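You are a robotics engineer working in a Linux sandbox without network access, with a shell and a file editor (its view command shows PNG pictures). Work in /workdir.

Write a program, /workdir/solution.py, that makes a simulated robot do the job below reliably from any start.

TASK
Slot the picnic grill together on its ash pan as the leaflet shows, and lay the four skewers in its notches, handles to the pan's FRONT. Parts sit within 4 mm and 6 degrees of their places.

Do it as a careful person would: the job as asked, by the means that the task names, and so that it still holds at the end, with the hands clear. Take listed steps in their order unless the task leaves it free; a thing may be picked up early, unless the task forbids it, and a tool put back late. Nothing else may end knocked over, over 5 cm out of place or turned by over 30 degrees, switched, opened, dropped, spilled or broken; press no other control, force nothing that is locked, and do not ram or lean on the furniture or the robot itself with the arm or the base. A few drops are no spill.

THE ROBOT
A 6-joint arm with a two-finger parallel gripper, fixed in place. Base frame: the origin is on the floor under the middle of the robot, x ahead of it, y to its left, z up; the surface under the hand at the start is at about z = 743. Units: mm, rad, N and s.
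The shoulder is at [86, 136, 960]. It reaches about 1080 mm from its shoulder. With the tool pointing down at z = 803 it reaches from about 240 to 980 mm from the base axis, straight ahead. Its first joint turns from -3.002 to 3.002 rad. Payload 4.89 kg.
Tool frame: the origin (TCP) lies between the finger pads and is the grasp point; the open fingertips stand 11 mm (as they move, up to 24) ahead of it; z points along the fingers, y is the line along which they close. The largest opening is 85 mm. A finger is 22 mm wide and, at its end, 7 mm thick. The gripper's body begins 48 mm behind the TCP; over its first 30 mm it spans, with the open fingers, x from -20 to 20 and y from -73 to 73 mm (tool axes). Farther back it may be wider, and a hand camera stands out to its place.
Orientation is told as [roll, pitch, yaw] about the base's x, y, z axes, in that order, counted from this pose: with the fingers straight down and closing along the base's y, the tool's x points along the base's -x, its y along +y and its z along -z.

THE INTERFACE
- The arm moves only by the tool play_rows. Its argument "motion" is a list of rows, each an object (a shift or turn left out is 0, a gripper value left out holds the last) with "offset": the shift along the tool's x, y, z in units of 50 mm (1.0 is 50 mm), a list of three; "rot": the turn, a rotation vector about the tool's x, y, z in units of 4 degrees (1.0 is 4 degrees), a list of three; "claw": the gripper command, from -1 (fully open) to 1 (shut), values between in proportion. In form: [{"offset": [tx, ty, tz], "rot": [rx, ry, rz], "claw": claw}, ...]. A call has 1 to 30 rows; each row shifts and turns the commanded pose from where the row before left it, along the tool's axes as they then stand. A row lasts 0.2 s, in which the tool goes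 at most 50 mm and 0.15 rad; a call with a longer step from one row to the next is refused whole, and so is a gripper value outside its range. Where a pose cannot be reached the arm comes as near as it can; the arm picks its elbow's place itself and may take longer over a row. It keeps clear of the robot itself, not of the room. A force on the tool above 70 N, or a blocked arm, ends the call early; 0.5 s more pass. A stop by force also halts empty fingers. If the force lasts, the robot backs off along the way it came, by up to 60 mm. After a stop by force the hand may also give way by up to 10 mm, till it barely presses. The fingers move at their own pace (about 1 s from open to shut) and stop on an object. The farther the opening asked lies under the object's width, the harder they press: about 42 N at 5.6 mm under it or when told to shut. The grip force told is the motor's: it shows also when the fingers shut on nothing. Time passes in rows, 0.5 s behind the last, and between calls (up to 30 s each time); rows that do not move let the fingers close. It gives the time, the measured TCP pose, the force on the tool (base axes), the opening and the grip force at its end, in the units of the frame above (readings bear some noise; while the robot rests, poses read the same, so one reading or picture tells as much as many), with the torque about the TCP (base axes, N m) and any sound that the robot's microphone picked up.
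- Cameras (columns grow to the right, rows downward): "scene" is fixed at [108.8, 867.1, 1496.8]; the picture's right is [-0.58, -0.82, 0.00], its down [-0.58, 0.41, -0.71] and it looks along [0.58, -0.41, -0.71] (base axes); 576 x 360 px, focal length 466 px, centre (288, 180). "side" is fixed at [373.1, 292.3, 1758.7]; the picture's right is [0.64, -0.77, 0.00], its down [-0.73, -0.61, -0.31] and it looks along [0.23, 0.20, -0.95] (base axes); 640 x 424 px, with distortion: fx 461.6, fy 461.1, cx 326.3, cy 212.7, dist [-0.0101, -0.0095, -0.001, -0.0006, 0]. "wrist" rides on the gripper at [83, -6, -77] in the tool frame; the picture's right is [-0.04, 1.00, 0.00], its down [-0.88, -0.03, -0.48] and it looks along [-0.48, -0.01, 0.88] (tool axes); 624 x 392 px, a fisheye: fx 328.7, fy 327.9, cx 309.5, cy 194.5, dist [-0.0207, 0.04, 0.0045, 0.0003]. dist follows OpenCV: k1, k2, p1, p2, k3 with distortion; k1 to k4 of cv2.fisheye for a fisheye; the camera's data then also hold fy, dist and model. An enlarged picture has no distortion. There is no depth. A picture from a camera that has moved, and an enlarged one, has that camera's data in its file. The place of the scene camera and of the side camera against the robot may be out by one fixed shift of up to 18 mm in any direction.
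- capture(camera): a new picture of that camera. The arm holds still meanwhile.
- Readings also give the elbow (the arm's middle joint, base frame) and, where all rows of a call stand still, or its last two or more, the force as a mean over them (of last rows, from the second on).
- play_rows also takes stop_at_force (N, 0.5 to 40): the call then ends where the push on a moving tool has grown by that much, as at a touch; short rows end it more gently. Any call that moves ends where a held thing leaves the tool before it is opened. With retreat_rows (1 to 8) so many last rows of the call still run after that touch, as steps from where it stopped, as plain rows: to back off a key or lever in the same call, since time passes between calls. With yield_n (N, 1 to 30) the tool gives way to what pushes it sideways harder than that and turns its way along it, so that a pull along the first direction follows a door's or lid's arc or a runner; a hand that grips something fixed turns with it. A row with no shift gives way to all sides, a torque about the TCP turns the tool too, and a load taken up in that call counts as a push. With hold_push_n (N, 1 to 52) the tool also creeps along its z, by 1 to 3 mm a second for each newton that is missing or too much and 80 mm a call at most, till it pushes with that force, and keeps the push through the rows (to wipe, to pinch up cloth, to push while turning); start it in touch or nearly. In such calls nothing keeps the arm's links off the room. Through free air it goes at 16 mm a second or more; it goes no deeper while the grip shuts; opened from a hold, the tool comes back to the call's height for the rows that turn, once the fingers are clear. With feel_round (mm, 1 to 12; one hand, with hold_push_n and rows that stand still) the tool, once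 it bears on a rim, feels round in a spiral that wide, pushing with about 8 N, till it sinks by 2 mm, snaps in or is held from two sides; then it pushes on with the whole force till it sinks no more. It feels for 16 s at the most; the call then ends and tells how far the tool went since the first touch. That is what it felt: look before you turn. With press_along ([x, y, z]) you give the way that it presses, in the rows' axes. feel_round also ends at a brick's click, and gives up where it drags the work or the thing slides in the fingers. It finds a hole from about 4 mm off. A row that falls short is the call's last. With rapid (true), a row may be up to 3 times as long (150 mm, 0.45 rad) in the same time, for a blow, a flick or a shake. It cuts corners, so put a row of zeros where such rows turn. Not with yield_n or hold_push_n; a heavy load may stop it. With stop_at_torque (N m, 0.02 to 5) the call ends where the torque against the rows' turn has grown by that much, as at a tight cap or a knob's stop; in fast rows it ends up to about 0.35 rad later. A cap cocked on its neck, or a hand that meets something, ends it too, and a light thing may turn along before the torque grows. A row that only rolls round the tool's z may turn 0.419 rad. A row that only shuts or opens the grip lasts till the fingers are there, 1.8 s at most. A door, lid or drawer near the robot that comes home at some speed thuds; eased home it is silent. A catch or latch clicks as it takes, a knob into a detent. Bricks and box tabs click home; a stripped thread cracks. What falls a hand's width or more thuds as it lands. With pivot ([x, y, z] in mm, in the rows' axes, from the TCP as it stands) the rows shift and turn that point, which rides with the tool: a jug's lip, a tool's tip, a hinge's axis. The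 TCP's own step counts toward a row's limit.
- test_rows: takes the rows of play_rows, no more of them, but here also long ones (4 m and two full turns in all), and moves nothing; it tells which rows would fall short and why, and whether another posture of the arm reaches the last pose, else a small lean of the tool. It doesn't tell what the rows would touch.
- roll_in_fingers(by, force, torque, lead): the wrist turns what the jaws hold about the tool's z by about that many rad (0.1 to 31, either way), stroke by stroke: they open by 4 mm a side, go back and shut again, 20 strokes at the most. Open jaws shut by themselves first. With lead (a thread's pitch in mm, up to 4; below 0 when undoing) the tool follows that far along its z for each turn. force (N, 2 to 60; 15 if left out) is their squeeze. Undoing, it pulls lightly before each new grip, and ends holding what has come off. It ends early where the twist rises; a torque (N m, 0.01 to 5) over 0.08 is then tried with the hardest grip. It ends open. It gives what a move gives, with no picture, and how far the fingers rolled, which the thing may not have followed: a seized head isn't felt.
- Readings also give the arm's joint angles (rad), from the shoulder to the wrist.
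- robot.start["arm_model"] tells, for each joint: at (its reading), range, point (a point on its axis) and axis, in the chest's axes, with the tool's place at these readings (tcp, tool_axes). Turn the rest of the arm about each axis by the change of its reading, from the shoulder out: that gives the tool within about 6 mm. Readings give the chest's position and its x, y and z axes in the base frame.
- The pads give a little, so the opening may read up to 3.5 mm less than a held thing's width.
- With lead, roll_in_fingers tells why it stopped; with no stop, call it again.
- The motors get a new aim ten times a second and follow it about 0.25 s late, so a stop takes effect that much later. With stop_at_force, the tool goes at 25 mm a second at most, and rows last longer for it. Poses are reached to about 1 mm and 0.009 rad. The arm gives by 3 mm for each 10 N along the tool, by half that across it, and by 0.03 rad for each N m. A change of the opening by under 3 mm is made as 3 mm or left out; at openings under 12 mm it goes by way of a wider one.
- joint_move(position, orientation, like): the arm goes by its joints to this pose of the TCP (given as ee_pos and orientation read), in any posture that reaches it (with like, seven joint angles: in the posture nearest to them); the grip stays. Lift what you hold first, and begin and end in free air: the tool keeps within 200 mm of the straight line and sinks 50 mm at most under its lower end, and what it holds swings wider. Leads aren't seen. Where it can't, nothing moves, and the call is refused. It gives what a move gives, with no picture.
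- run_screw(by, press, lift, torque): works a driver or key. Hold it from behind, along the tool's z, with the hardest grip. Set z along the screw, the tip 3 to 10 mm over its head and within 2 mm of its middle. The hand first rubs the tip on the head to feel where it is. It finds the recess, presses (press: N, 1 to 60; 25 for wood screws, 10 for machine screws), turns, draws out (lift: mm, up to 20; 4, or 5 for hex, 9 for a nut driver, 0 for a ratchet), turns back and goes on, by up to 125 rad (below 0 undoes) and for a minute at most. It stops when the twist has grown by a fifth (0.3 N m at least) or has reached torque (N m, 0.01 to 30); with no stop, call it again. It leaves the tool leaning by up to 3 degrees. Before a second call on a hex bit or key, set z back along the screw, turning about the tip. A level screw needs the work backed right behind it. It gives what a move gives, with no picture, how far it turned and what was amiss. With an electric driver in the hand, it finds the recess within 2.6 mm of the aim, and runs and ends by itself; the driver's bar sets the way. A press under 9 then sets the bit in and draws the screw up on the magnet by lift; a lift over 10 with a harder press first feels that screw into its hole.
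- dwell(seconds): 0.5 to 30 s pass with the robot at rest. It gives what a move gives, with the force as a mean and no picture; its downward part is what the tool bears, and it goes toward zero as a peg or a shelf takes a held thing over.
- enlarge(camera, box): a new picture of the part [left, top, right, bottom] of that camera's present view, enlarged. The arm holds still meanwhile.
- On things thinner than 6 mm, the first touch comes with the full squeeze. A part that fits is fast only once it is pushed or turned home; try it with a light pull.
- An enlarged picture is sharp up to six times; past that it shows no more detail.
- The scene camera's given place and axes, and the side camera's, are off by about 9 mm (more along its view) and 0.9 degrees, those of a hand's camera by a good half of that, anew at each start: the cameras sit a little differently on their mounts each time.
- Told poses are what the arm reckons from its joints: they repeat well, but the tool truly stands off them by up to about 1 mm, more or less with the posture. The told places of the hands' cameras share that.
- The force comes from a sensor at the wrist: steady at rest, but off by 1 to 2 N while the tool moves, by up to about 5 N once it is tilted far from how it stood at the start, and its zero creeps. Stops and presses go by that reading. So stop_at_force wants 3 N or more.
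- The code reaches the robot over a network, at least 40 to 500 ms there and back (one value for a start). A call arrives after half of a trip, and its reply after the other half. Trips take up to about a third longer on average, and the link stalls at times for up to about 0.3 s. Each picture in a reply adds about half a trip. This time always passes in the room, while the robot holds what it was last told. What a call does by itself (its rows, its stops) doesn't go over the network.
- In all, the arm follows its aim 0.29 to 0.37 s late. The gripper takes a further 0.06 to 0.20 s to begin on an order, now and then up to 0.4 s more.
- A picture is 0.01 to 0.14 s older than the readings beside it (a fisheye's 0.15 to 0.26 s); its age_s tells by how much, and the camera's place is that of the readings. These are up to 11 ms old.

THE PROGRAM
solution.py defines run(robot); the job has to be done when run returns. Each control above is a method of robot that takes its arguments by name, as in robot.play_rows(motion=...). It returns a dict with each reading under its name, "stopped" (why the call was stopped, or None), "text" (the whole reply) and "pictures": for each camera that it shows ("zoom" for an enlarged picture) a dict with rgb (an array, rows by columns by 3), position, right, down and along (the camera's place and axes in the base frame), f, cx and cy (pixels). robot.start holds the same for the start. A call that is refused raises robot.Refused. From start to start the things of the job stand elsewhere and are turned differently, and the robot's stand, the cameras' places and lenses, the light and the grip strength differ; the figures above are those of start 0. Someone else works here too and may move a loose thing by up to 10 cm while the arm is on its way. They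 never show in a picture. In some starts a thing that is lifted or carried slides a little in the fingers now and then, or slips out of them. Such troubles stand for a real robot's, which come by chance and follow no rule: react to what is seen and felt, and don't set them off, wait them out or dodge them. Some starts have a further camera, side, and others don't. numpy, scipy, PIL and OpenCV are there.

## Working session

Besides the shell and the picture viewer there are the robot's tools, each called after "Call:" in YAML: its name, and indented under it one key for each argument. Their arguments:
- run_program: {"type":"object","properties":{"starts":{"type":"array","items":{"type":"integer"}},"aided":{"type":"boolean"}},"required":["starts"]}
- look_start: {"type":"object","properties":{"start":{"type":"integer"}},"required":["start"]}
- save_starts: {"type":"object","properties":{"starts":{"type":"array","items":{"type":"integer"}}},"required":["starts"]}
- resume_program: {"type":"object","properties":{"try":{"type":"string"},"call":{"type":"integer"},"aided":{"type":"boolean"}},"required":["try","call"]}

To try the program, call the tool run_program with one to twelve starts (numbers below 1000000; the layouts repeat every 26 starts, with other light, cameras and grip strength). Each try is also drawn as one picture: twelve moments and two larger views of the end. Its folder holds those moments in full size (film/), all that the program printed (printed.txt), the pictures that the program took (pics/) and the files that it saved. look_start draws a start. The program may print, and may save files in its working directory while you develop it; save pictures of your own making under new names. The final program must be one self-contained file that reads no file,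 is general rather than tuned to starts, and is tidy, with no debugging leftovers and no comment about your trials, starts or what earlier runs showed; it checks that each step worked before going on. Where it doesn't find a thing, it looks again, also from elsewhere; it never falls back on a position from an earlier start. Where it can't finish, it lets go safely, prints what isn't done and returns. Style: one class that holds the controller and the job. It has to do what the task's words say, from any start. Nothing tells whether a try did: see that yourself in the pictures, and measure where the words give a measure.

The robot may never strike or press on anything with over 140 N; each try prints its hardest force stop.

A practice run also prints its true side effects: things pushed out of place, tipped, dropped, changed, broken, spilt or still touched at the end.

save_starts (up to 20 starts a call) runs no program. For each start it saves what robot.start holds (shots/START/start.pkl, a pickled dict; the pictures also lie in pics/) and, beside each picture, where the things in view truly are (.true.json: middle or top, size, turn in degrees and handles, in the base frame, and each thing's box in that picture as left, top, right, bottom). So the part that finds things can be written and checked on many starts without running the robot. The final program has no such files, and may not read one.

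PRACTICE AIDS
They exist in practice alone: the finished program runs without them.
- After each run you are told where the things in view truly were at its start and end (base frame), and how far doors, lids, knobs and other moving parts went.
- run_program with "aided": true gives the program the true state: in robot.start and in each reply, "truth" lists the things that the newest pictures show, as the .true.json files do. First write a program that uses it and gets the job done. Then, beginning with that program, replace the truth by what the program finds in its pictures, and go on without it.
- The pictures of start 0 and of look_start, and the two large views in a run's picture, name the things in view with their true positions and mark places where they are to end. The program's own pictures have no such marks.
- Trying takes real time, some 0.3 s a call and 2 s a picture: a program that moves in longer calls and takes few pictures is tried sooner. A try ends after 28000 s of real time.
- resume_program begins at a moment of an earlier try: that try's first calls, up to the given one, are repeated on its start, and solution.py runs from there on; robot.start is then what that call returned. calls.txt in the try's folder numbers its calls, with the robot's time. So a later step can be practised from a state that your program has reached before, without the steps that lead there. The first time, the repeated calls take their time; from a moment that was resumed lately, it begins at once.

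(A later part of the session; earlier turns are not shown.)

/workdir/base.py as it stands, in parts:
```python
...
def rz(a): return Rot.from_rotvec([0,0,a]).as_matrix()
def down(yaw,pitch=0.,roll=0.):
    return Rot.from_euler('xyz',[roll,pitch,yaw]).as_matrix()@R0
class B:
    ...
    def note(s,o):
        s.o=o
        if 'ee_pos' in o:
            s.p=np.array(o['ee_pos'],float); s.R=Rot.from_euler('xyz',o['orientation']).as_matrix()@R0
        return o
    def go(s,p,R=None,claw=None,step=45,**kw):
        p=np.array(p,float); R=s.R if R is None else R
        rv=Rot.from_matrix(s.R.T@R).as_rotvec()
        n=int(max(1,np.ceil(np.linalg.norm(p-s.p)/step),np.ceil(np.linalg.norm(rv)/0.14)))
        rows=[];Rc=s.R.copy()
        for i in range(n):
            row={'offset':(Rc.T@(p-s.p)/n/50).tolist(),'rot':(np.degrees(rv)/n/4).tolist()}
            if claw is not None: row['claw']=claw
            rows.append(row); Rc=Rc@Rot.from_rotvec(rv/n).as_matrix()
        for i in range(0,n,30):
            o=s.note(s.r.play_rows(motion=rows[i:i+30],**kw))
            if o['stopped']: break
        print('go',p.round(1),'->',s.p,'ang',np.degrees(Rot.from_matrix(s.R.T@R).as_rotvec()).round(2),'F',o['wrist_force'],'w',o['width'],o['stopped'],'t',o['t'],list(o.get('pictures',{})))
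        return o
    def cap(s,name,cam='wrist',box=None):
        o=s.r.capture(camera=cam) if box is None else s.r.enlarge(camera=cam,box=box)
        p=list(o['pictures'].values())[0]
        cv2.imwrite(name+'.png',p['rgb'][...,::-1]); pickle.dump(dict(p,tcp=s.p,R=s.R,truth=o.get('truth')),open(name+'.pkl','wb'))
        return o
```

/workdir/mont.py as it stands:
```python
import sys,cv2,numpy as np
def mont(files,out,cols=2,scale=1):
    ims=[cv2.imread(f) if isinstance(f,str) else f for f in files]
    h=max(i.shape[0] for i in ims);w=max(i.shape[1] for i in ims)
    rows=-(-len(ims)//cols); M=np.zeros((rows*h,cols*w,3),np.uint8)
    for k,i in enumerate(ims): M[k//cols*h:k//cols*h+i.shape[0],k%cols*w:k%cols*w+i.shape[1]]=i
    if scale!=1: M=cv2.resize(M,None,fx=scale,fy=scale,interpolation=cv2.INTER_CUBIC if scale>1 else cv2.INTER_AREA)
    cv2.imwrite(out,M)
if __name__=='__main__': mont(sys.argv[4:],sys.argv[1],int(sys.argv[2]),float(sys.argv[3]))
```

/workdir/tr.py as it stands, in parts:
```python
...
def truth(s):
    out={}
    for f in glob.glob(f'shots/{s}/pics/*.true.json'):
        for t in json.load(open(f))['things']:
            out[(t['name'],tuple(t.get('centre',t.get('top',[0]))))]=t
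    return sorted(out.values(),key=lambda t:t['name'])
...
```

```bash
cd /workdir && cat >> base.py <<'E'
def arm(p,R):
    """(reach margin, wrist roll angle)"""
    W=np.array(p,float)-242.2*R[:,2]-[60,0,960]
    q1=np.arctan2(W[1],W[0])-np.arcsin(133.9/np.hypot(W[0],W[1]))
    n=np.array([-np.sin(q1),np.cos(q1),0])
    a=np.cross(R[:,2],n); a/=np.linalg.norm(a)
    P=W-100*a-133.9*n
    q7=np.arctan2(np.cross(-a,R[:,0])@R[:,2],-a@R[:,0])
    return 815.5-np.linalg.norm(P),q7
E
python3 -c "
from base import *; from tr import *
print(arm([592.2,35.1,1045.5],down(0)), arm([739.9,469.9,999.5],down(0,-.599)),arm([739.4,451.6,943.5],down(.15,.45-.143)))
for s in range(26):
    T=truth(s); out=[]
    for t in T:
        if 'plate' in t['name'] and 'rack' not in t['name']:
            y=np.radians((t['yaw']+90)%180-90); r=[]
            for off in (0,-40):
                p=np.array([*t['centre'][:2],t['foot_top_z'][1]-15])+off*rz(y)[:,0]
                r.append(next((b for b in range(0,91,2) if arm(p+[0,0,40],down(y,-np.radians(b)))[0]>8),-1))
            out.append((t['name'][0],*r))
    pan=[t for t in T if 'pan' in t['name']][0]; y=np.radians(pan['yaw']+90)
    e=[round(arm(np.array(pan['centre'])+rz(y)@[0,k*115,150],down(y))[0]) for k in(1,-1)]
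    print(s,out,e)
"
```

```text
(np.float64(285.7151609951013), np.float64(-0.18790935751979412)) (np.float64(167.7550124241484), np.float64(0.44669021826213756)) (np.float64(1.2985582270165423), np.float64(0.2380705614313207))
0 [('b', -1, 52), ('b', 30, 20), ('r', 4, 0), ('r', 0, 0)] [66, 165]
1 [('b', -1, -1), ('b', 22, 14), ('r', 0, 0), ('r', 0, 0)] [126, 235]
2 [('b', 0, 0), ('b', 0, 0), ('r', 0, 0), ('r', 0, 0)] [235, 338]
3 [('b', 8, 0), ('b', 0, 0), ('r', 0, 0), ('r', 0, 0)] [146, 241]
4 [('b', 32, 22), ('b', 8, 0), ('r', 0, 0), ('r', 0, 0)] [148, 287]
5 [('b', 26, 16), ('b', 0, 0), ('r', 0, 0), ('r', 0, 0)] [211, 275]
6 [('b', 12, 2), ('b', 0, 0), ('r', 0, 0), ('r', 0, 0)] [173, 294]
7 [('b', 0, 0), ('b', 0, 0), ('r', 0, 0), ('r', 0, 0)] [166, 242]
8 [('b', 0, 0), ('b', 0, 0), ('r', 0, 0), ('r', 0, 0)] [248, 330]
9 [('b', 0, 0), ('b', 0, 0), ('r', 0, 0), ('r', 0, 0)] [266, 302]
10 [('b', 0, 0), ('b', 0, 0), ('r', 0, 0), ('r', 0, 0)] [252, 323]
11 [('b', 2, 0), ('b', 0, 0), ('r', 0, 0), ('r', 0, 0)] [172, 258]
12 [('b', 12, 4), ('b', 0, 0), ('r', 0, 0), ('r', 0, 0)] [203, 285]
13 [('b', 0, 0), ('b', 0, 0), ('r', 0, 0), ('r', 0, 0)] [203, 300]
14 [('b', -1, -1), ('b', 30, 20), ('r', 0, 0), ('r', 0, 0)] [138, 211]
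15 [('b', 12, 2), ('b', 0, 0), ('r', 0, 0), ('r', 0, 0)] [149, 252]
16 [('b', 0, 0), ('b', 0, 0), ('r', 0, 0), ('r', 0, 0)] [204, 265]
17 [('b', 2, 0), ('b', 0, 0), ('r', 0, 0), ('r', 0, 0)] [231, 311]
18 [('b', 10, 2), ('b', 0, 0), ('r', 0, 0), ('r', 0, 0)] [238, 342]
19 [('b', 0, 0), ('b', 0, 0), ('r', 0, 0), ('r', 0, 0)] [304, 390]
20 [('b', 6, 0), ('b', 0, 0), ('r', 0, 0), ('r', 0, 0)] [167, 258]
21 [('b', 10, 0), ('b', 0, 0), ('r', 0, 0), ('r', 0, 0)] [150, 217]
22 [('b', 8, 0), ('b', 0, 0), ('r', 0, 0), ('r', 0, 0)] [213, 326]
23 [('b', 0, 0), ('b', 0, 0), ('r', 0, 0), ('r', 0, 0)] [303, 389]
24 [('b', -1, 40), ('b', 24, 14), ('r', 2, 0), ('r', 0, 0)] [123, 226]
25 [('b', 0, 0), ('b', 0, 0), ('r', 0, 0), ('r', 0, 0)] [247, 363]
```

```bash
cd /workdir && cat >> base.py <<'E'
def proj(p,X):
    X=np.atleast_2d(X)-p['position']; c=np.stack([X@p['right'],X@p['down'],X@p['along']],-1)
    u=c[:,:2]/c[:,2:]
    if p.get('model')=='fisheye':
        r=np.linalg.norm(u,axis=1,keepdims=True)+1e-12; t=np.arctan(r); k=p['dist']
        u=u/r*t*(1+k[0]*t**2+k[1]*t**4+k[2]*t**6+k[3]*t**8)
    return u*[p['f'],p.get('fy',p['f'])]+[p['cx'],p['cy']]
class C(B):
    def __init__(s,robot):
        B.__init__(s,robot); w=s.w=robot.start['pictures']['wrist']
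        s.ct=s.R.T@(w['position']-s.p); s.cR=s.R.T@np.stack([w['right'],w['down'],w['along']],1)
    def view(s,name,X,dist,R,half):
        d=R@s.cR@np.array([0,-0.1,1]); d/=np.linalg.norm(d)
        s.go(np.array(X)-dist*d-R@s.ct,R)
        s.note(s.r.dwell(seconds=0.5))
        h=np.arctan(half/dist)*s.w['f']; u,v=s.w['cx'],s.w['cy']-0.1*s.w['f']
        return s.cap(name,box=[int(max(0,u-h)),int(max(0,v-h)),int(min(624,u+h)),int(min(392,v+h))])
    def fixed(s,name,cam,X,half):
        p=s.r.start['pictures'][cam]; u,v=proj(p,X)[0]; h=half*p['f']/np.linalg.norm(X-p['position']); H,W=p['rgb'].shape[:2]
        return s.cap(name,cam,[int(max(0,u-h)),int(max(0,v-h*H/W)),int(min(W,u+h)),int(min(H,v+h*H/W))])
    def claw(s,w):
        o=s.note(s.r.play_rows(motion=[{'claw':float(np.clip(1-2*w/85,-1,1))}])); print('claw',w,o['width'],o['gripper_force'],o['wrist_force'],o['moment'],o['t']); return o
def find(T,n): return sorted([t for t in T if n in t['name']],key=lambda t:t['centre'][1])
def short(T,n): return [(t['centre'],t['yaw'],t['tilt']) for t in find(T or [],n)]
E
cat base.py > solution.py; cat >> solution.py <<'E'
def run(robot):
    b=C(robot); T=robot.start['truth']
    g=np.array(find(T,'grate')[0]['centre'])-[0,0,14]
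    b.go([500,200,1050])
    for i,(y,p,r) in enumerate([(0,0,0),(0,.45,0),(1.4,0,0),(1.4,0,0),(-1.4,0,0),(-2.6,0,0)]):
        R=rz(y)@down(0,.45 if i in(1,3) else 0)
        b.view(f'g{i}',g,260,R,130)
    b.view('g6',g,190,down(0),50)
    b.view('g7',g,190,rz(1.47)@down(0,-.5),50)
    sk=np.array(find(T,'flat')[1]['centre'])
    b.view('s0',sk,260,down(-.1,.45),140)
    b.view('s1',sk+[-90,0,0],170,down(-.1,.45),50)
    b.view('s2',sk+[-90,0,0],190,rz(1.47)@down(0,-.5),60)
    b.view('s3',sk+[90,0,0],190,rz(1.47)@down(0,-.5),60)
    b.go(b.p+[0,0,100],down(0))
    pan=find(T,'pan')[0]; c=np.array(pan['centre']); y=np.radians(pan['yaw']+90)
    b.view('p0',c,300,rz(y)@down(0,.45),165)
    b.view('p1',c,300,rz(y)@down(0,0),165)
    b.view('p2',c,300,rz(y+1.57)@down(0,0),165)
    b.view('p3',c,300,rz(y-1.57)@down(0,0.2),165)
    k=c+rz(y)@[-64,-114,5]
    b.view('k0',k,170,rz(y)@down(0,.45),35)
    b.view('k1',k,170,rz(y)@down(0,-.6),35)
    b.view('k2',k,170,rz(y+1.57)@down(0,-.4),35)
    b.view('k3',k,170,rz(y-1.57)@down(0,-.4),35)
    b.go([500,400,1020],down(0))
    for n,t in (('e',find(T,'black')[0]),('r',find(T,'red')[0])):
        y=np.radians((t['yaw']+90)%180-90); p=np.array([*t['centre'][:2],t['foot_top_z'][1]-12])
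        b.go(p+[0,0,120],down(y),claw=0.2); b.go(p+[0,0,40],down(y)); b.cap(n+'_above'); b.go(p,down(y)); b.claw(0); b.cap(n+'_held')
        b.go(p+[0,0,60],down(y),step=15); print(robot.dwell(seconds=1)['text'])
        b.go([520,500,1050],down(y)); b.go([420,200,1250],down(-.2,0,-.5))
        X=b.p+b.R[:,2]*(48 if n=='e' else 22)
        o=b.fixed(n+'0','scene',X,140); print(short(o['truth'],'plate'))
        b.fixed(n+'1','scene',X+b.R[:,0]*(60 if n=='e' else 80),80)
        b.go(b.p,down(1.0,0,0))
        b.fixed(n+'2','scene',b.p+b.R[:,2]*48,120)
        b.cap(n+'_held2'); b.cap(n+'_held3',box=[160,0,460,300])
        b.go([520,500,1050],down(y)); b.go(p+[0,0,150],down(y)); b.go(p+[0,0,35],down(y)); b.go(p,down(y),step=5,stop_at_force=8); b.claw(34); b.go(p+[0,0,120],down(y))
E
```

```text
(no output)
```

Call:
run_program:
  starts: [2]
  aided: true

```text
start 2: the program ran to its end; ended at 149 s after 107 calls; force stops 0; side effects: none; picture: runs/005_start2/film.png
truly, at the start (base frame, mm): steel ash pan middle [553.0, 339.0, 761.0], turned -84.0 degrees; black end plate middle [514.0, 738.0, 813.0], turned 4.0 degrees; red side plate middle [523.0, 609.0, 788.0], turned -176.0 degrees; black end plate middle [519.0, 672.0, 813.0], turned 4.0 degrees; red side plate middle [528.0, 543.0, 788.0], turned -176.0 degrees; fire grate middle [537.0, -42.0, 767.0], turned 174.0 degrees; flat skewer middle [557.0, 141.0, 767.0], turned -96.0 degrees; flat skewer middle [553.0, 108.0, 767.0], turned -96.0 degrees; flat skewer middle [550.0, 75.0, 767.0], turned -96.0 degrees; flat skewer middle [546.0, 42.0, 767.0], turned -96.0 degrees; plate rack middle [521.0, 645.0, 760.0], turned -86.0 degrees
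truly, at the end (base frame, mm): steel ash pan middle [553.0, 339.0, 761.0], turned -84.0 degrees; black end plate middle [514.0, 738.0, 813.0], turned 4.0 degrees; red side plate middle [523.0, 609.0, 788.0], turned -176.0 degrees; black end plate middle [519.0, 673.0, 813.0], turned 4.0 degrees; red side plate middle [528.0, 544.0, 788.0], turned -176.0 degrees; fire grate middle [537.0, -42.0, 767.0], turned 174.0 degrees; flat skewer middle [557.0, 141.0, 767.0], turned -96.0 degrees; flat skewer middle [553.0, 108.0, 767.0], turned -96.0 degrees; flat skewer middle [550.0, 75.0, 767.0], turned -96.0 degrees; flat skewer middle [546.0, 42.0, 767.0], turned -96.0 degrees; plate rack middle [521.0, 645.0, 760.0], turned -86.0 degrees; red tape gun middle [629.0, 403.0, 577.0], turned 9.0 degrees; picnic grill leaflet middle [889.0, 321.0, 876.0], turned -78.0 degrees

go [519. 672. 897.] -> [519.4 671.9 897.3] ang [ 0.11  0.29 -0.1 ] F [-0.4, 0.1, -0.5] w 0.0 None t 114.7 []
go [519. 672. 862.] -> [519.6 672.6 897.2] ang [ 0.17  0.29 -0.1 ] F [0.0, 0.7, 1.4] w 0.0 stopped in row 3: the force on the tool changed by as much as was asked; the commanded pose now lies on the row's line, as far along as the tool got t 116.0 []
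claw 34 34.0 0.0 [0.4, 0.1, -0.5] [-0.03, 0.06, 0.01] 117.6
go [519. 672. 982.] -> [519.6 671.9 982.3] ang [-0.17  0.12  0.41] F [0.2, 0.4, -0.8] w 34.0 None t 118.8 []
go [528. 543. 931.] -> [527.8 542.9 930.7] ang [ 0.06 -0.29  0.01] F [0.0, 0.2, -0.9] w 34.0 None t 120.4 []
go [528. 543. 851.] -> [527.8 542.8 851.9] ang [-0.29  0.11  0.01] F [0.0, 0.7, 0.0] w 34.0 None t 121.5 []
go [528. 543. 811.] -> [527.5 543.2 810.6] ang [ 0.4  -0.    0.01] F [-0.1, 0.2, -0.3] w 34.0 None t 122.8 []
claw 0 2.0 37.2 [0.8, 0.1, -0.3] [-0.05, 0.23, 0.02] 124.6
go [528. 543. 871.] -> [528.2 543.  871.4] ang [ 0.17  0.   -0.1 ] F [0.3, 0.8, -3.2] w 2.0 None t 126.6 []
t: 128.2
ee_pos: [528.2, 543.1, 871.3]
orientation: [0.003, 0.0, 0.068]
wrist_force: [0.5, 0.5, -3.1]
mean force: [0.16, 0.73, -3.08]
moment: [-0.08, 0.07, 0.0]
width: 2.0
gripper_force: 37.3
joint angles: [0.67, 0.653, 0.0, 1.408, 2.061, 1.567, 0.604]
elbow: [258.0, 165.9, 1298.0]
chest position: [0.1, 0.1, 960.0]
chest axes: [[1.0, 0.0, 0.0], [0.0, 1.0, 0.0], [0.0, 0.0, 1.0]]
go [ 520.  500. 1050.] -> [ 520.   501.2 1050. ] ang [-0.11 -0.17 -0.1 ] F [0.0, 0.3, -3.4] w 2.0 None t 130.0 []
go [ 420.  200. 1250.] -> [ 421.4  199.7 1250.4] ang [0.23 0.11 0.2 ] F [-0.1, 0.8, -4.6] w 2.0 None t 132.6 []
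[([419.0, 189.0, 1231.0], 169.0, 28), ([523.0, 609.0, 788.0], -176.0, 0), ([519.0, 673.0, 813.0], 4.0, 1), ([514.0, 738.0, 813.0], 4.0, 1)]
go [ 421.4  199.7 1250.4] -> [ 420.8  200.2 1250.5] ang [-0.4  -0.23 -0.23] F [0.3, 0.4, -3.1] w 2.0 None t 136.0 []
go [ 520.  500. 1050.] -> [ 518.4  499.4 1050.8] ang [-0.23 -0.06  0.3 ] F [0.0, 0.1, -3.6] w 2.0 None t 140.2 []
go [528. 543. 961.] -> [528.2 543.3 960.3] ang [ 0.23  0.17 -0.16] F [0.2, 0.2, -3.3] w 2.0 None t 141.7 []
go [528. 543. 846.] -> [527.7 543.3 846.8] ang [ 0.   -0.11 -0.22] F [-0.5, 0.1, -3.1] w 2.0 None t 143.1 []
go [528. 543. 811.] -> [527.5 543.1 811. ] ang [-0.11 -0.11  0.18] F [0.0, -0.7, -2.9] w 2.0 None t 145.5 []
claw 34 34.0 0.0 [-0.2, 0.2, -0.3] [-0.05, -0.05, -0.01] 147.1
go [528. 543. 931.] -> [528.5 542.7 930.6] ang [-0.11 -0.11  0.18] F [0.0, 0.4, -0.6] w 34.0 None t 148.7 []
```

```bash
cd /workdir && d=runs/005_start2; grep -E "^(go|claw|\[|mean|width)" $d/printed.txt | sed -n 23,42p | cut -c1-170; python3 mont.py pics/a.png 3 0.9 $d/{e_held,e0,e2,r_held,r0,r1}.png;  python3 mont.py pics/b.png 3 0.8 $d/{k0,k1,k2,k3,p0,g1}.png
```

```text
go [ 500.  400. 1020.] -> [501.1 223.8 842.8] ang [ -34.72    3.1  -170.7 ] F [0.6, 0.1, -0.9] w 85.3 None t 93.5 []
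go [519. 672. 982.] -> [500.6 227.7 843.9] ang [ -35.35    2.08 -174.07] F [0.7, -0.4, -0.7] w 34.0 None t 95.1 []
go [519. 672. 902.] -> [500.3 231.4 843.9] ang [ -34.64    2.62 -173.75] F [0.4, 0.1, -0.5] w 34.0 None t 96.2 []
go [519. 672. 862.] -> [500.8 234.6 844.1] ang [ -34.89    3.31 -173.32] F [-0.2, 0.1, -0.7] w 34.0 None t 97.4 []
claw 0 0.0 33.1 [-0.4, 0.2, -0.8] [-0.03, -0.03, 0.03] 99.0
go [519. 672. 922.] -> [500.6 238.5 843.9] ang [ -34.97    3.45 -172.85] F [0.2, 0.4, -0.8] w 0.0 None t 100.2 []
mean force: [0.3, 0.53, -0.73]
width: 0.0
go [ 520.  500. 1050.] -> [500.1 241.9 845.9] ang [ -34.77    3.71 -171.96] F [0.4, 0.8, -0.9] w 0.0 None t 102.8 []
go [ 420.  200. 1250.] -> [500.1 242.  846.5] ang [ -23.08  -30.64 -150.56] F [0.5, 0.2, -1.1] w 0.0 None t 103.8 []
[([528.0, 543.0, 788.0], -176.0, 0), ([523.0, 609.0, 788.0], -176.0, 0), ([521.0, 645.0, 760.0], -86.0, 0), ([519.0, 672.0, 813.0], 4.0, 1), ([514.0, 738.0, 813.0], 4.0, 
go [500.1 242.  846.5] -> [499.7 242.2 846.8] ang [-0.17 -0.11  0.11] F [0.1, 0.2, -0.7] w 0.0 None t 108.4 []
go [ 520.  500. 1050.] -> [ 519.   500.6 1049.8] ang [-0.4   0.06 -0.1 ] F [-0.2, 0.4, -0.6] w 0.0 None t 111.5 []
go [ 519.  672. 1012.] -> [ 519.3  672.1 1012.8] ang [ 0.29 -0.23 -0.1 ] F [-0.2, 0.3, -0.6] w 0.0 None t 113.3 []
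go [519. 672. 897.] -> [519.4 671.9 897.3] ang [ 0.11  0.29 -0.1 ] F [-0.4, 0.1, -0.5] w 0.0 None t 114.7 []
go [519. 672. 862.] -> [519.6 672.6 897.2] ang [ 0.17  0.29 -0.1 ] F [0.0, 0.7, 1.4] w 0.0 stopped in row 3: the force on the tool changed by as much as was asked; the co
claw 34 34.0 0.0 [0.4, 0.1, -0.5] [-0.03, 0.06, 0.01] 117.6
go [519. 672. 982.] -> [519.6 671.9 982.3] ang [-0.17  0.12  0.41] F [0.2, 0.4, -0.8] w 34.0 None t 118.8 []
go [528. 543. 931.] -> [527.8 542.9 930.7] ang [ 0.06 -0.29  0.01] F [0.0, 0.2, -0.9] w 34.0 None t 120.4 []
go [528. 543. 851.] -> [527.8 542.8 851.9] ang [-0.29  0.11  0.01] F [0.0, 0.7, 0.0] w 34.0 None t 121.5 []
```

View /workdir/pics/a.png

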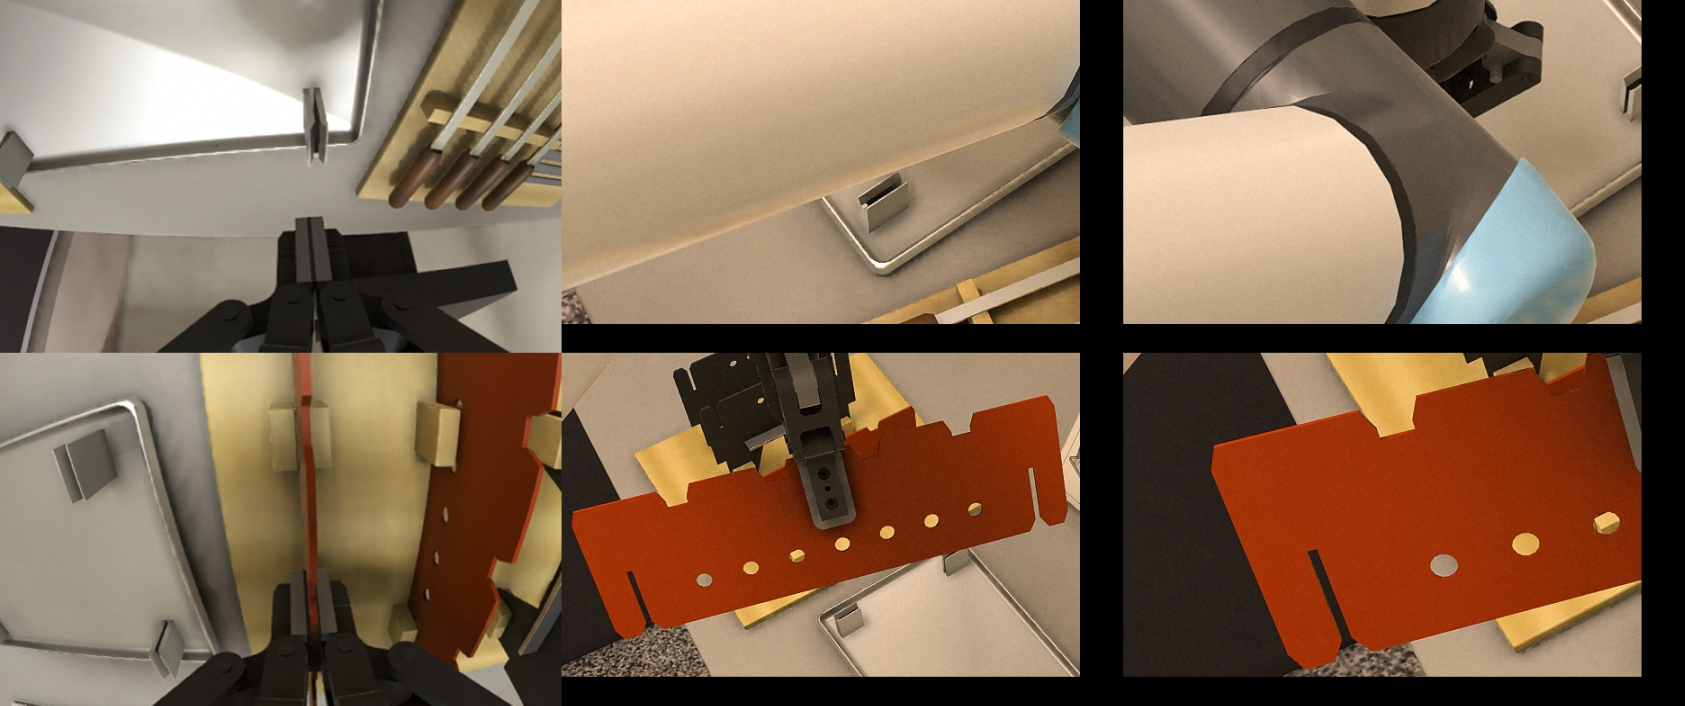

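View /workdir/pics/b.png

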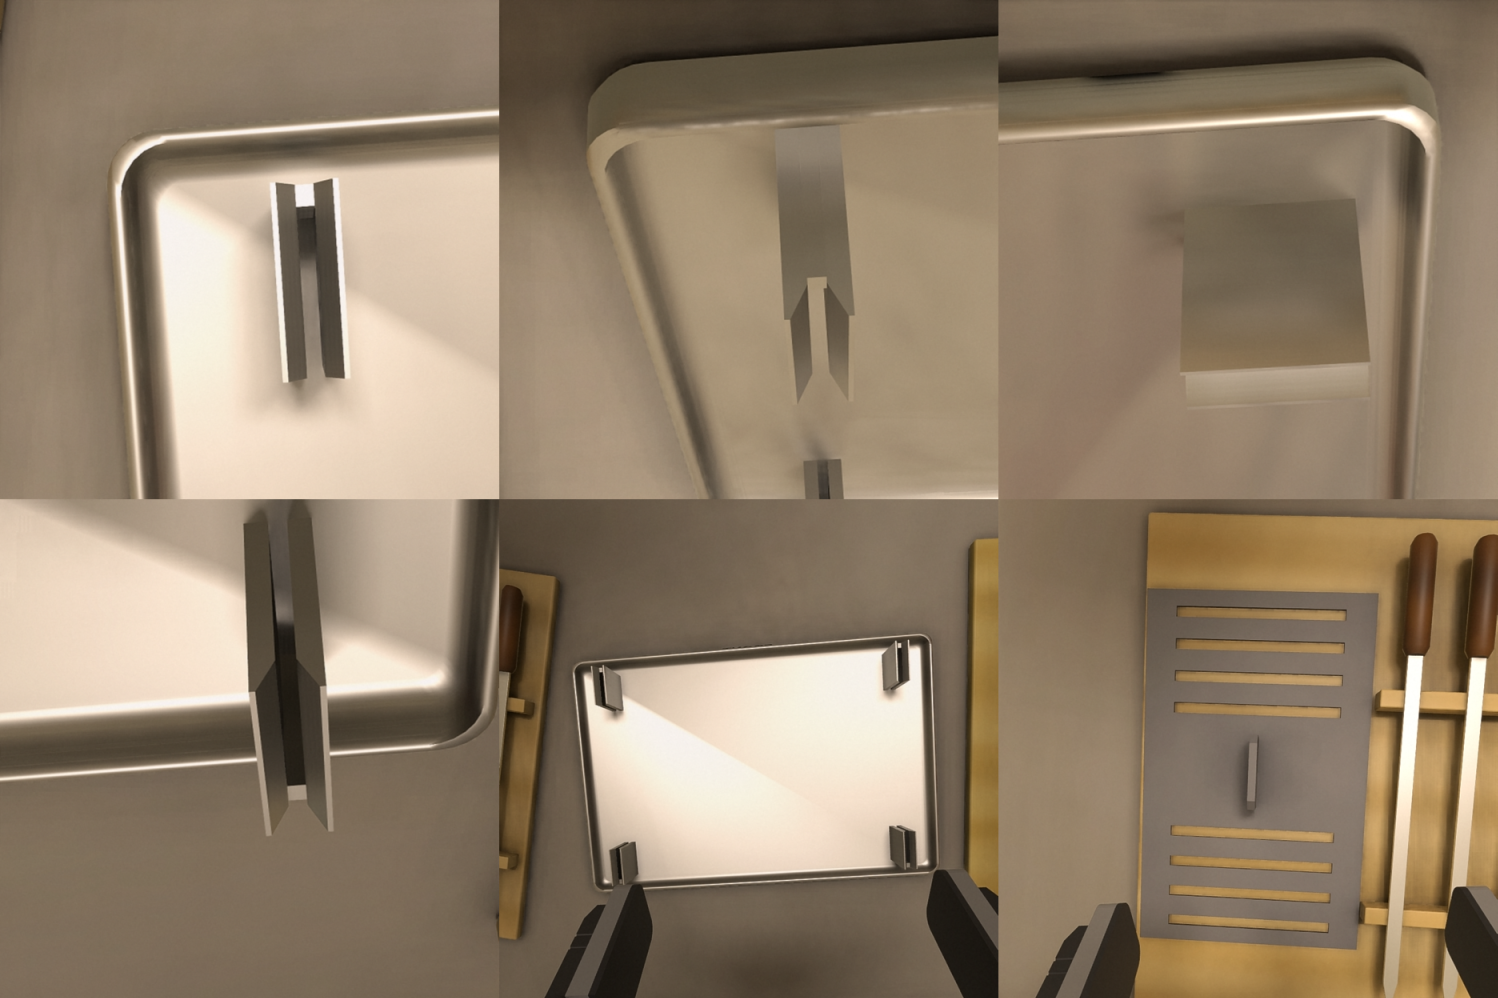

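```bash
cd /workdir && cat > rect.py <<'E'
from base import *
def load(d,n): return pickle.load(open(f'runs/{d}/{n}.pkl','rb'))
def corr(p,c):
    q=dict(p); R=np.stack([p['right'],p['down'],p['along']],1); q['position']=p['position']+R@c[3:]; R=R@Rot.from_rotvec(c[:3]).as_matrix()
    q['right'],q['down'],q['along']=R.T; return q
def rect(p,o,u,v,ur,vr,k=5,step=10,grid=True):
    a=np.arange(ur[0],ur[1],1/k); b=np.arange(vr[1],vr[0],-1/k)
    A,Bb=np.meshgrid(a,b); X=np.array(o,float)+A[...,None]*u+Bb[...,None]*v
    uv=proj(p,X.reshape(-1,3)).reshape(*A.shape,2).astype(np.float32)
    im=cv2.remap(np.ascontiguousarray(p['rgb'][...,::-1]),uv[...,0],uv[...,1],cv2.INTER_CUBIC)
    if grid:
        g=im.copy()
        for x in range(int(np.ceil(ur[0]/step))*step,int(ur[1]),step):
            c=int(round((x-ur[0])*k)); cv2.line(g,(c,0),(c,9999),(255,255,0),1); cv2.putText(im,str(x),(c+1,10),0,.35,(0,255,0),1); cv2.putText(g,str(x),(c+1,10),0,.35,(0,255,0),1)
        for y in range(int(np.ceil(vr[0]/step))*step,int(vr[1]),step):
            c=int(round((vr[1]-y)*k)); cv2.line(g,(0,c),(9999,c),(255,255,0),1); cv2.putText(im,str(y),(0,c-1),0,.35,(0,255,0),1); cv2.putText(g,str(y),(0,c-1),0,.35,(0,255,0),1)
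        im=cv2.addWeighted(im,.7,g,.3,0)
    return im
E
python3 - <<'E'
import re
s=open('/workdir/base.py').read()
s=s.replace("""        rv=Rot.from_matrix(s.R.T@R).as_rotvec()
        n=int""","""        dq=arm(p,R)[1]-arm(s.p,s.R)[1]
        if abs(dq)>2.4 and not kw.get('_x'):
            s.go((s.p+p)/2+[0,0,abs(s.p[2]-p[2])/2+40],down(np.arctan2(p[1],p[0])-.25-(arm(s.p,s.R)[1]+dq/2)),_x=1)
        kw.pop('_x',0)
        rv=Rot.from_matrix(s.R.T@R).as_rotvec()
        n=int""")
open('/workdir/base.py','w').write(s)
E
cat base.py > solution.py; cat >> solution.py <<'E'
def run(robot):
    b=C(robot); T=robot.start['truth']
    for n,t in (('e',find(T,'black')[0]),):
        y=np.radians((t['yaw']+90)%180-90); p=np.array([*t['centre'][:2],t['foot_top_z'][1]-12])
        b.go(p+[0,0,120],down(y),claw=0.2); b.go(p+[0,0,40],down(y)); b.cap(n+'_above'); b.go(p,down(y)); b.claw(0); b.cap(n+'_held')
        b.go(p+[0,0,60],down(y),step=15); print(robot.dwell(seconds=1)['text'])
        b.go([520,500,1050],down(y)); b.go([420,200,1280],down(-.2,0,-.7))
        X=b.p+b.R[:,2]*48
        o=b.fixed(n+'0','scene',X,140); print(short(o['truth'],'plate'))
        b.go(b.p,down(1.25,0,0))
        b.fixed(n+'2','scene',b.p+b.R[:,2]*48,140)
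        b.cap(n+'_held2'); b.cap(n+'_held3',box=[160,0,460,300])
        pan=find(T,'pan')[0]; c=np.array(pan['centre']); y=np.radians(pan['yaw']+90); s=pan['size'][0]/270
        q=c+rz(y)@[0,110*s,0]; q[2]=pan['foot_top_z'][0]+2+120*s-12
        b.go(q+[0,0,100],down(y)); b.go(q+[0,0,40],down(y)); b.cap('e_over',box=[160,0,460,300])
        b.fixed('e_over2','side',q-[0,0,50],140)
        b.go(q-[0,0,3],down(y),step=4,stop_at_force=8); b.claw(34); b.go(q+[0,0,120],down(y))
        o=b.view('e3',q-[0,0,50],260,rz(y+1.57)@down(0,-.5),110); print(short(o['truth'],'black'))
        b.view('e4',q-[0,0,50],260,rz(y+1.57)@down(0,0),110)
        b.view('e5',q-[0,0,50],260,rz(y)@down(0,-.3),110)
E
```

```text
(no output)
```

Call:
run_program:
  starts: [2]
  aided: true

```text
start 2: the program ran to its end; ended at 39 s after 31 calls; force stops 0; side effects: none; picture: runs/006_start2/film.png
truly, at the start (base frame, mm): steel ash pan middle [553.0, 339.0, 761.0], turned -84.0 degrees; black end plate middle [514.0, 738.0, 813.0], turned 4.0 degrees; red side plate middle [523.0, 609.0, 788.0], turned -176.0 degrees; black end plate middle [519.0, 672.0, 813.0], turned 4.0 degrees; red side plate middle [528.0, 543.0, 788.0], turned -176.0 degrees; fire grate middle [537.0, -42.0, 767.0], turned 174.0 degrees; flat skewer middle [557.0, 141.0, 767.0], turned -96.0 degrees; flat skewer middle [553.0, 108.0, 767.0], turned -96.0 degrees; flat skewer middle [550.0, 75.0, 767.0], turned -96.0 degrees; flat skewer middle [546.0, 42.0, 767.0], turned -96.0 degrees; plate rack middle [521.0, 645.0, 760.0], turned -86.0 degrees
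truly, at the end (base frame, mm): steel ash pan middle [553.0, 340.0, 761.0], turned -83.0 degrees; black end plate middle [514.0, 734.0, 813.0], turned 4.0 degrees; red side plate middle [523.0, 606.0, 788.0], turned -176.0 degrees; black end plate middle [537.0, 433.0, 795.0], turned 7.0 degrees; red side plate middle [528.0, 540.0, 788.0], turned -176.0 degrees; fire grate middle [537.0, -42.0, 767.0], turned 174.0 degrees; flat skewer middle [557.0, 141.0, 767.0], turned -96.0 degrees; flat skewer middle [553.0, 108.0, 767.0], turned -96.0 degrees; flat skewer middle [550.0, 75.0, 767.0], turned -96.0 degrees; flat skewer middle [546.0, 42.0, 767.0], turned -96.0 degrees; plate rack middle [521.0, 641.0, 760.0], turned -86.0 degrees; red tape gun middle [629.0, 403.0, 577.0], turned 9.0 degrees
go [519. 672. 982.] -> [518.9 671.7 981.5] ang [-0.11 -0.   -0.22] F [-0.3, 0.1, -1.2] w 34.0 None t 1.9 []
go [519. 672. 902.] -> [518.9 672.8 902.5] ang [0.   0.11 0.3 ] F [0.0, 0.5, -0.1] w 34.0 None t 3.1 []
go [519. 672. 862.] -> [519.3 671.8 862.1] ang [ 0.    0.   -0.16] F [0.1, 0.9, -0.1] w 34.0 None t 4.3 []
claw 0 2.0 37.6 [-1.1, 5.2, -0.4] [0.58, -0.19, -0.01] 6.1
go [519. 672. 922.] -> [519.7 670.8 920.8] ang [-0.92 -0.23 -0.1 ] F [0.1, 0.7, -3.0] w 2.0 None t 7.9 []
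t: 9.6
ee_pos: [519.8, 670.8, 921.1]
orientation: [-0.016, 0.004, 0.068]
wrist_force: [0.1, 0.9, -3.5]
mean force: [0.09, 0.65, -3.39]
moment: [-0.12, 0.02, -0.01]
width: 2.0
gripper_force: 36.8
joint angles: [0.806, 0.855, 0.0, 0.906, 1.747, 1.58, 0.74]
elbow: [277.0, 235.9, 1239.0]
chest position: [0.1, 0.2, 960.0]
chest axes: [[1.0, 0.0, -0.0001], [0.0, 1.0, -0.0001], [0.0001, 0.0001, 1.0]]
go [ 520.  500. 1050.] -> [ 520.9  499.7 1050.1] ang [-0.17  0.12  0.41] F [0.4, 0.7, -3.8] w 2.0 None t 11.3 []
go [ 420.  200. 1280.] -> [ 418.4  200.3 1279.4] ang [ 0.34 -0.32 -0.03] F [0.0, 1.7, -5.4] w 2.0 None t 13.9 []
[([411.0, 164.0, 1245.0], -12.0, 40), ([528.0, 540.0, 788.0], -176.0, 0), ([523.0, 606.0, 788.0], -176.0, 0), ([514.0, 734.0, 813.0], 4.0, 2)]
go [ 418.4  200.3 1279.4] -> [ 418.3  199.8 1279.9] ang [-0.4  -0.12 -0.23] F [0.0, 1.0, -2.9] w 2.0 None t 17.3 []
go [541.3 450.  954.8] -> [538.4 450.8 953.6] ang [ 0.23 -0.17  0.42] F [-0.3, 0.1, -3.6] w 2.0 None t 20.8 []
go [541.3 450.  894.8] -> [542.2 450.3 895.3] ang [-0.11 -0.   -0.21] F [-0.6, 0.8, -2.7] w 2.0 None t 21.9 []
go [541.3 450.  851.8] -> [541.8 450.3 889.6] ang [-0.11  0.11 -0.21] F [0.6, 0.3, -2.6] w 2.0 stopped in row 4: the force on the tool changed by as much as was asked; the commanded pose now lies on the row's line, as far along as the tool got t 23.9 []
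claw 34 34.0 0.5 [0.5, 0.1, -0.2] [-0.05, 0.06, 0.0] 25.5
go [541.3 450.  974.8] -> [542.  449.7 975.4] ang [-0.    0.11 -0.21] F [0.3, 0.1, -0.5] w 34.0 None t 26.7 []
go [539.9 350.4 932.1] -> [539.8 350.4 931.7] ang [0.17 0.17 0.32] F [0.8, -0.2, 0.5] w 34.0 None t 29.9 []
[([537.0, 433.0, 795.0], 7.0, 33), ([514.0, 734.0, 813.0], 4.0, 2)]
go [532.3 423.1 963.9] -> [532.5 423.3 963.8] ang [-0.11 -0.17 -0.16] F [-0.2, -0.1, -0.4] w 34.0 None t 32.8 []
go [468.8 454.3 949.2] -> [469.  453.9 949.3] ang [ 0.12 -0.11  0.02] F [0.0, 0.3, -0.7] w 34.0 None t 37.4 []
```

```bash
cd /workdir && d=runs/006_start2; python3 mont.py pics/a.png 3 0.85 $d/{e0,e2,e_over2,e_held3,e_over,e5}.png
```

```text
(no output)
```

View /workdir/pics/a.png

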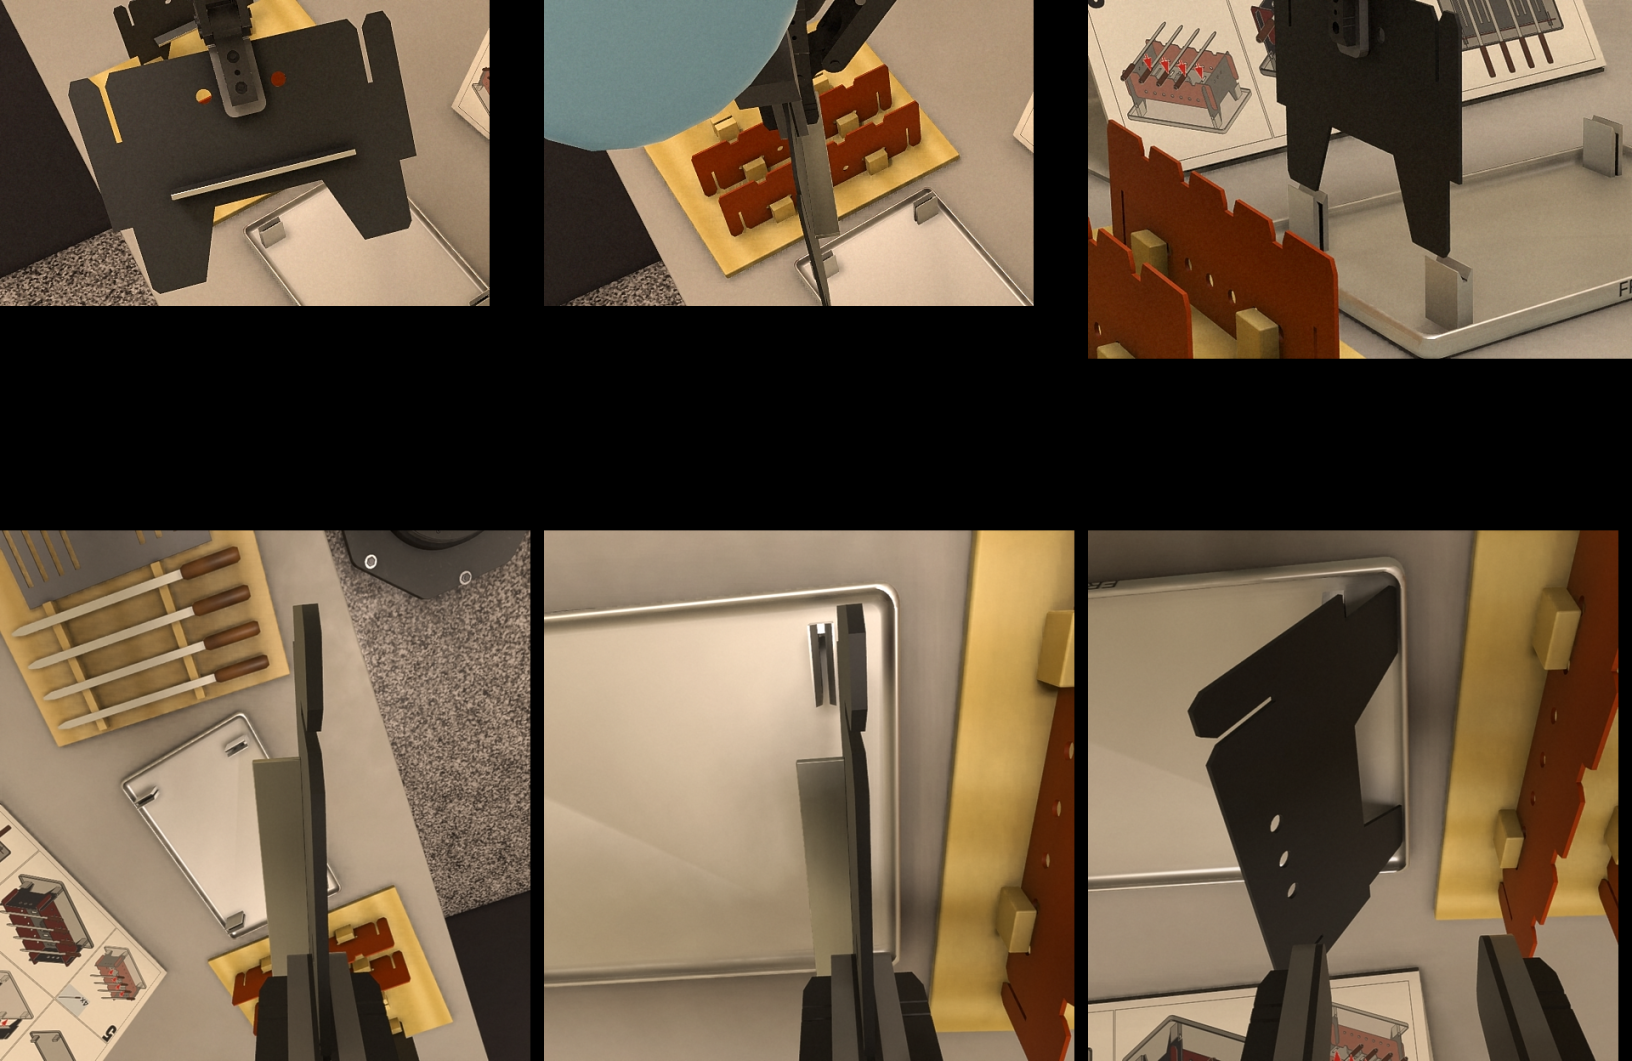

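```bash
cd /workdir && cat > m1.py <<'E'
from rect import *
from scipy.optimize import least_squares
def plane(p,px,model,R,o):
    def f(x):
        Rr=R@Rot.from_rotvec(x[:3]).as_matrix(); m=model(x[6:])
        return (proj(p,o+x[3:6]+m[:,:1]*Rr[:,0]-m[:,1:]*Rr[:,2])-px).ravel()
    r=least_squares(f,np.zeros(9)); print(r.x.round(3),r.fun.round(1)); x=r.x
    return R@Rot.from_rotvec(x[:3]).as_matrix(),o+x[3:6]
p=load('006_start2','e0')
px=np.array([[75,79],[381,11],[415,155],[121,229],[160,293],[406,230]])/.85
sg=np.sign(p['R'][:,0]@p['right'])
R,o=plane(p,px,lambda a:np.array([[-81-a[0],120],[81+a[0],120],[85,40+a[1]],[-85,40+a[1]],[-75-a[2],0],[75+a[2],0]])*[sg,1],p['R'],p['tcp']+108*p['R'][:,2])
a=rect(p,o,R[:,0]*sg,-R[:,2],(-95,95),(-8,128),k=7)
p=load('005_start2','r0')
px=(np.array([[576,510],[1047,395],[1063,521],[624,638]])-[562,353])/.9
sg=np.sign(p['R'][:,0]@p['right'])
R,o=plane(p,px,lambda a:np.array([[-118,70],[118,70],[118,0],[-118,0]])*[sg,1],p['R'],p['tcp']+58*p['R'][:,2])
b=rect(p,o,R[:,0]*sg,-R[:,2],(-130,60),(-8,78),k=7)
cv2.imwrite('pics/a.png',np.vstack([a,b]))
E
python3 m1.py
```

```text
[ 1.2300e-01 -5.0000e-03 -2.9000e-02  5.0620e+00 -1.3588e+01  8.9830e+00
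  2.4150e+00 -5.2400e-01 -3.0100e+00] [ 0.1  0.6  0.3  1.9 -0.3  1.1 -4.1  0.3  2.1 -1.5  2.1 -2.5]
[-1.0000e-03  1.0000e-03 -4.9000e-02  3.3160e+00 -1.6755e+01  1.7943e+01
  0.0000e+00  0.0000e+00  0.0000e+00] [-1.4 -0.5  0.7 -0.3 -1.1  0.6  1.8  0.3]
```

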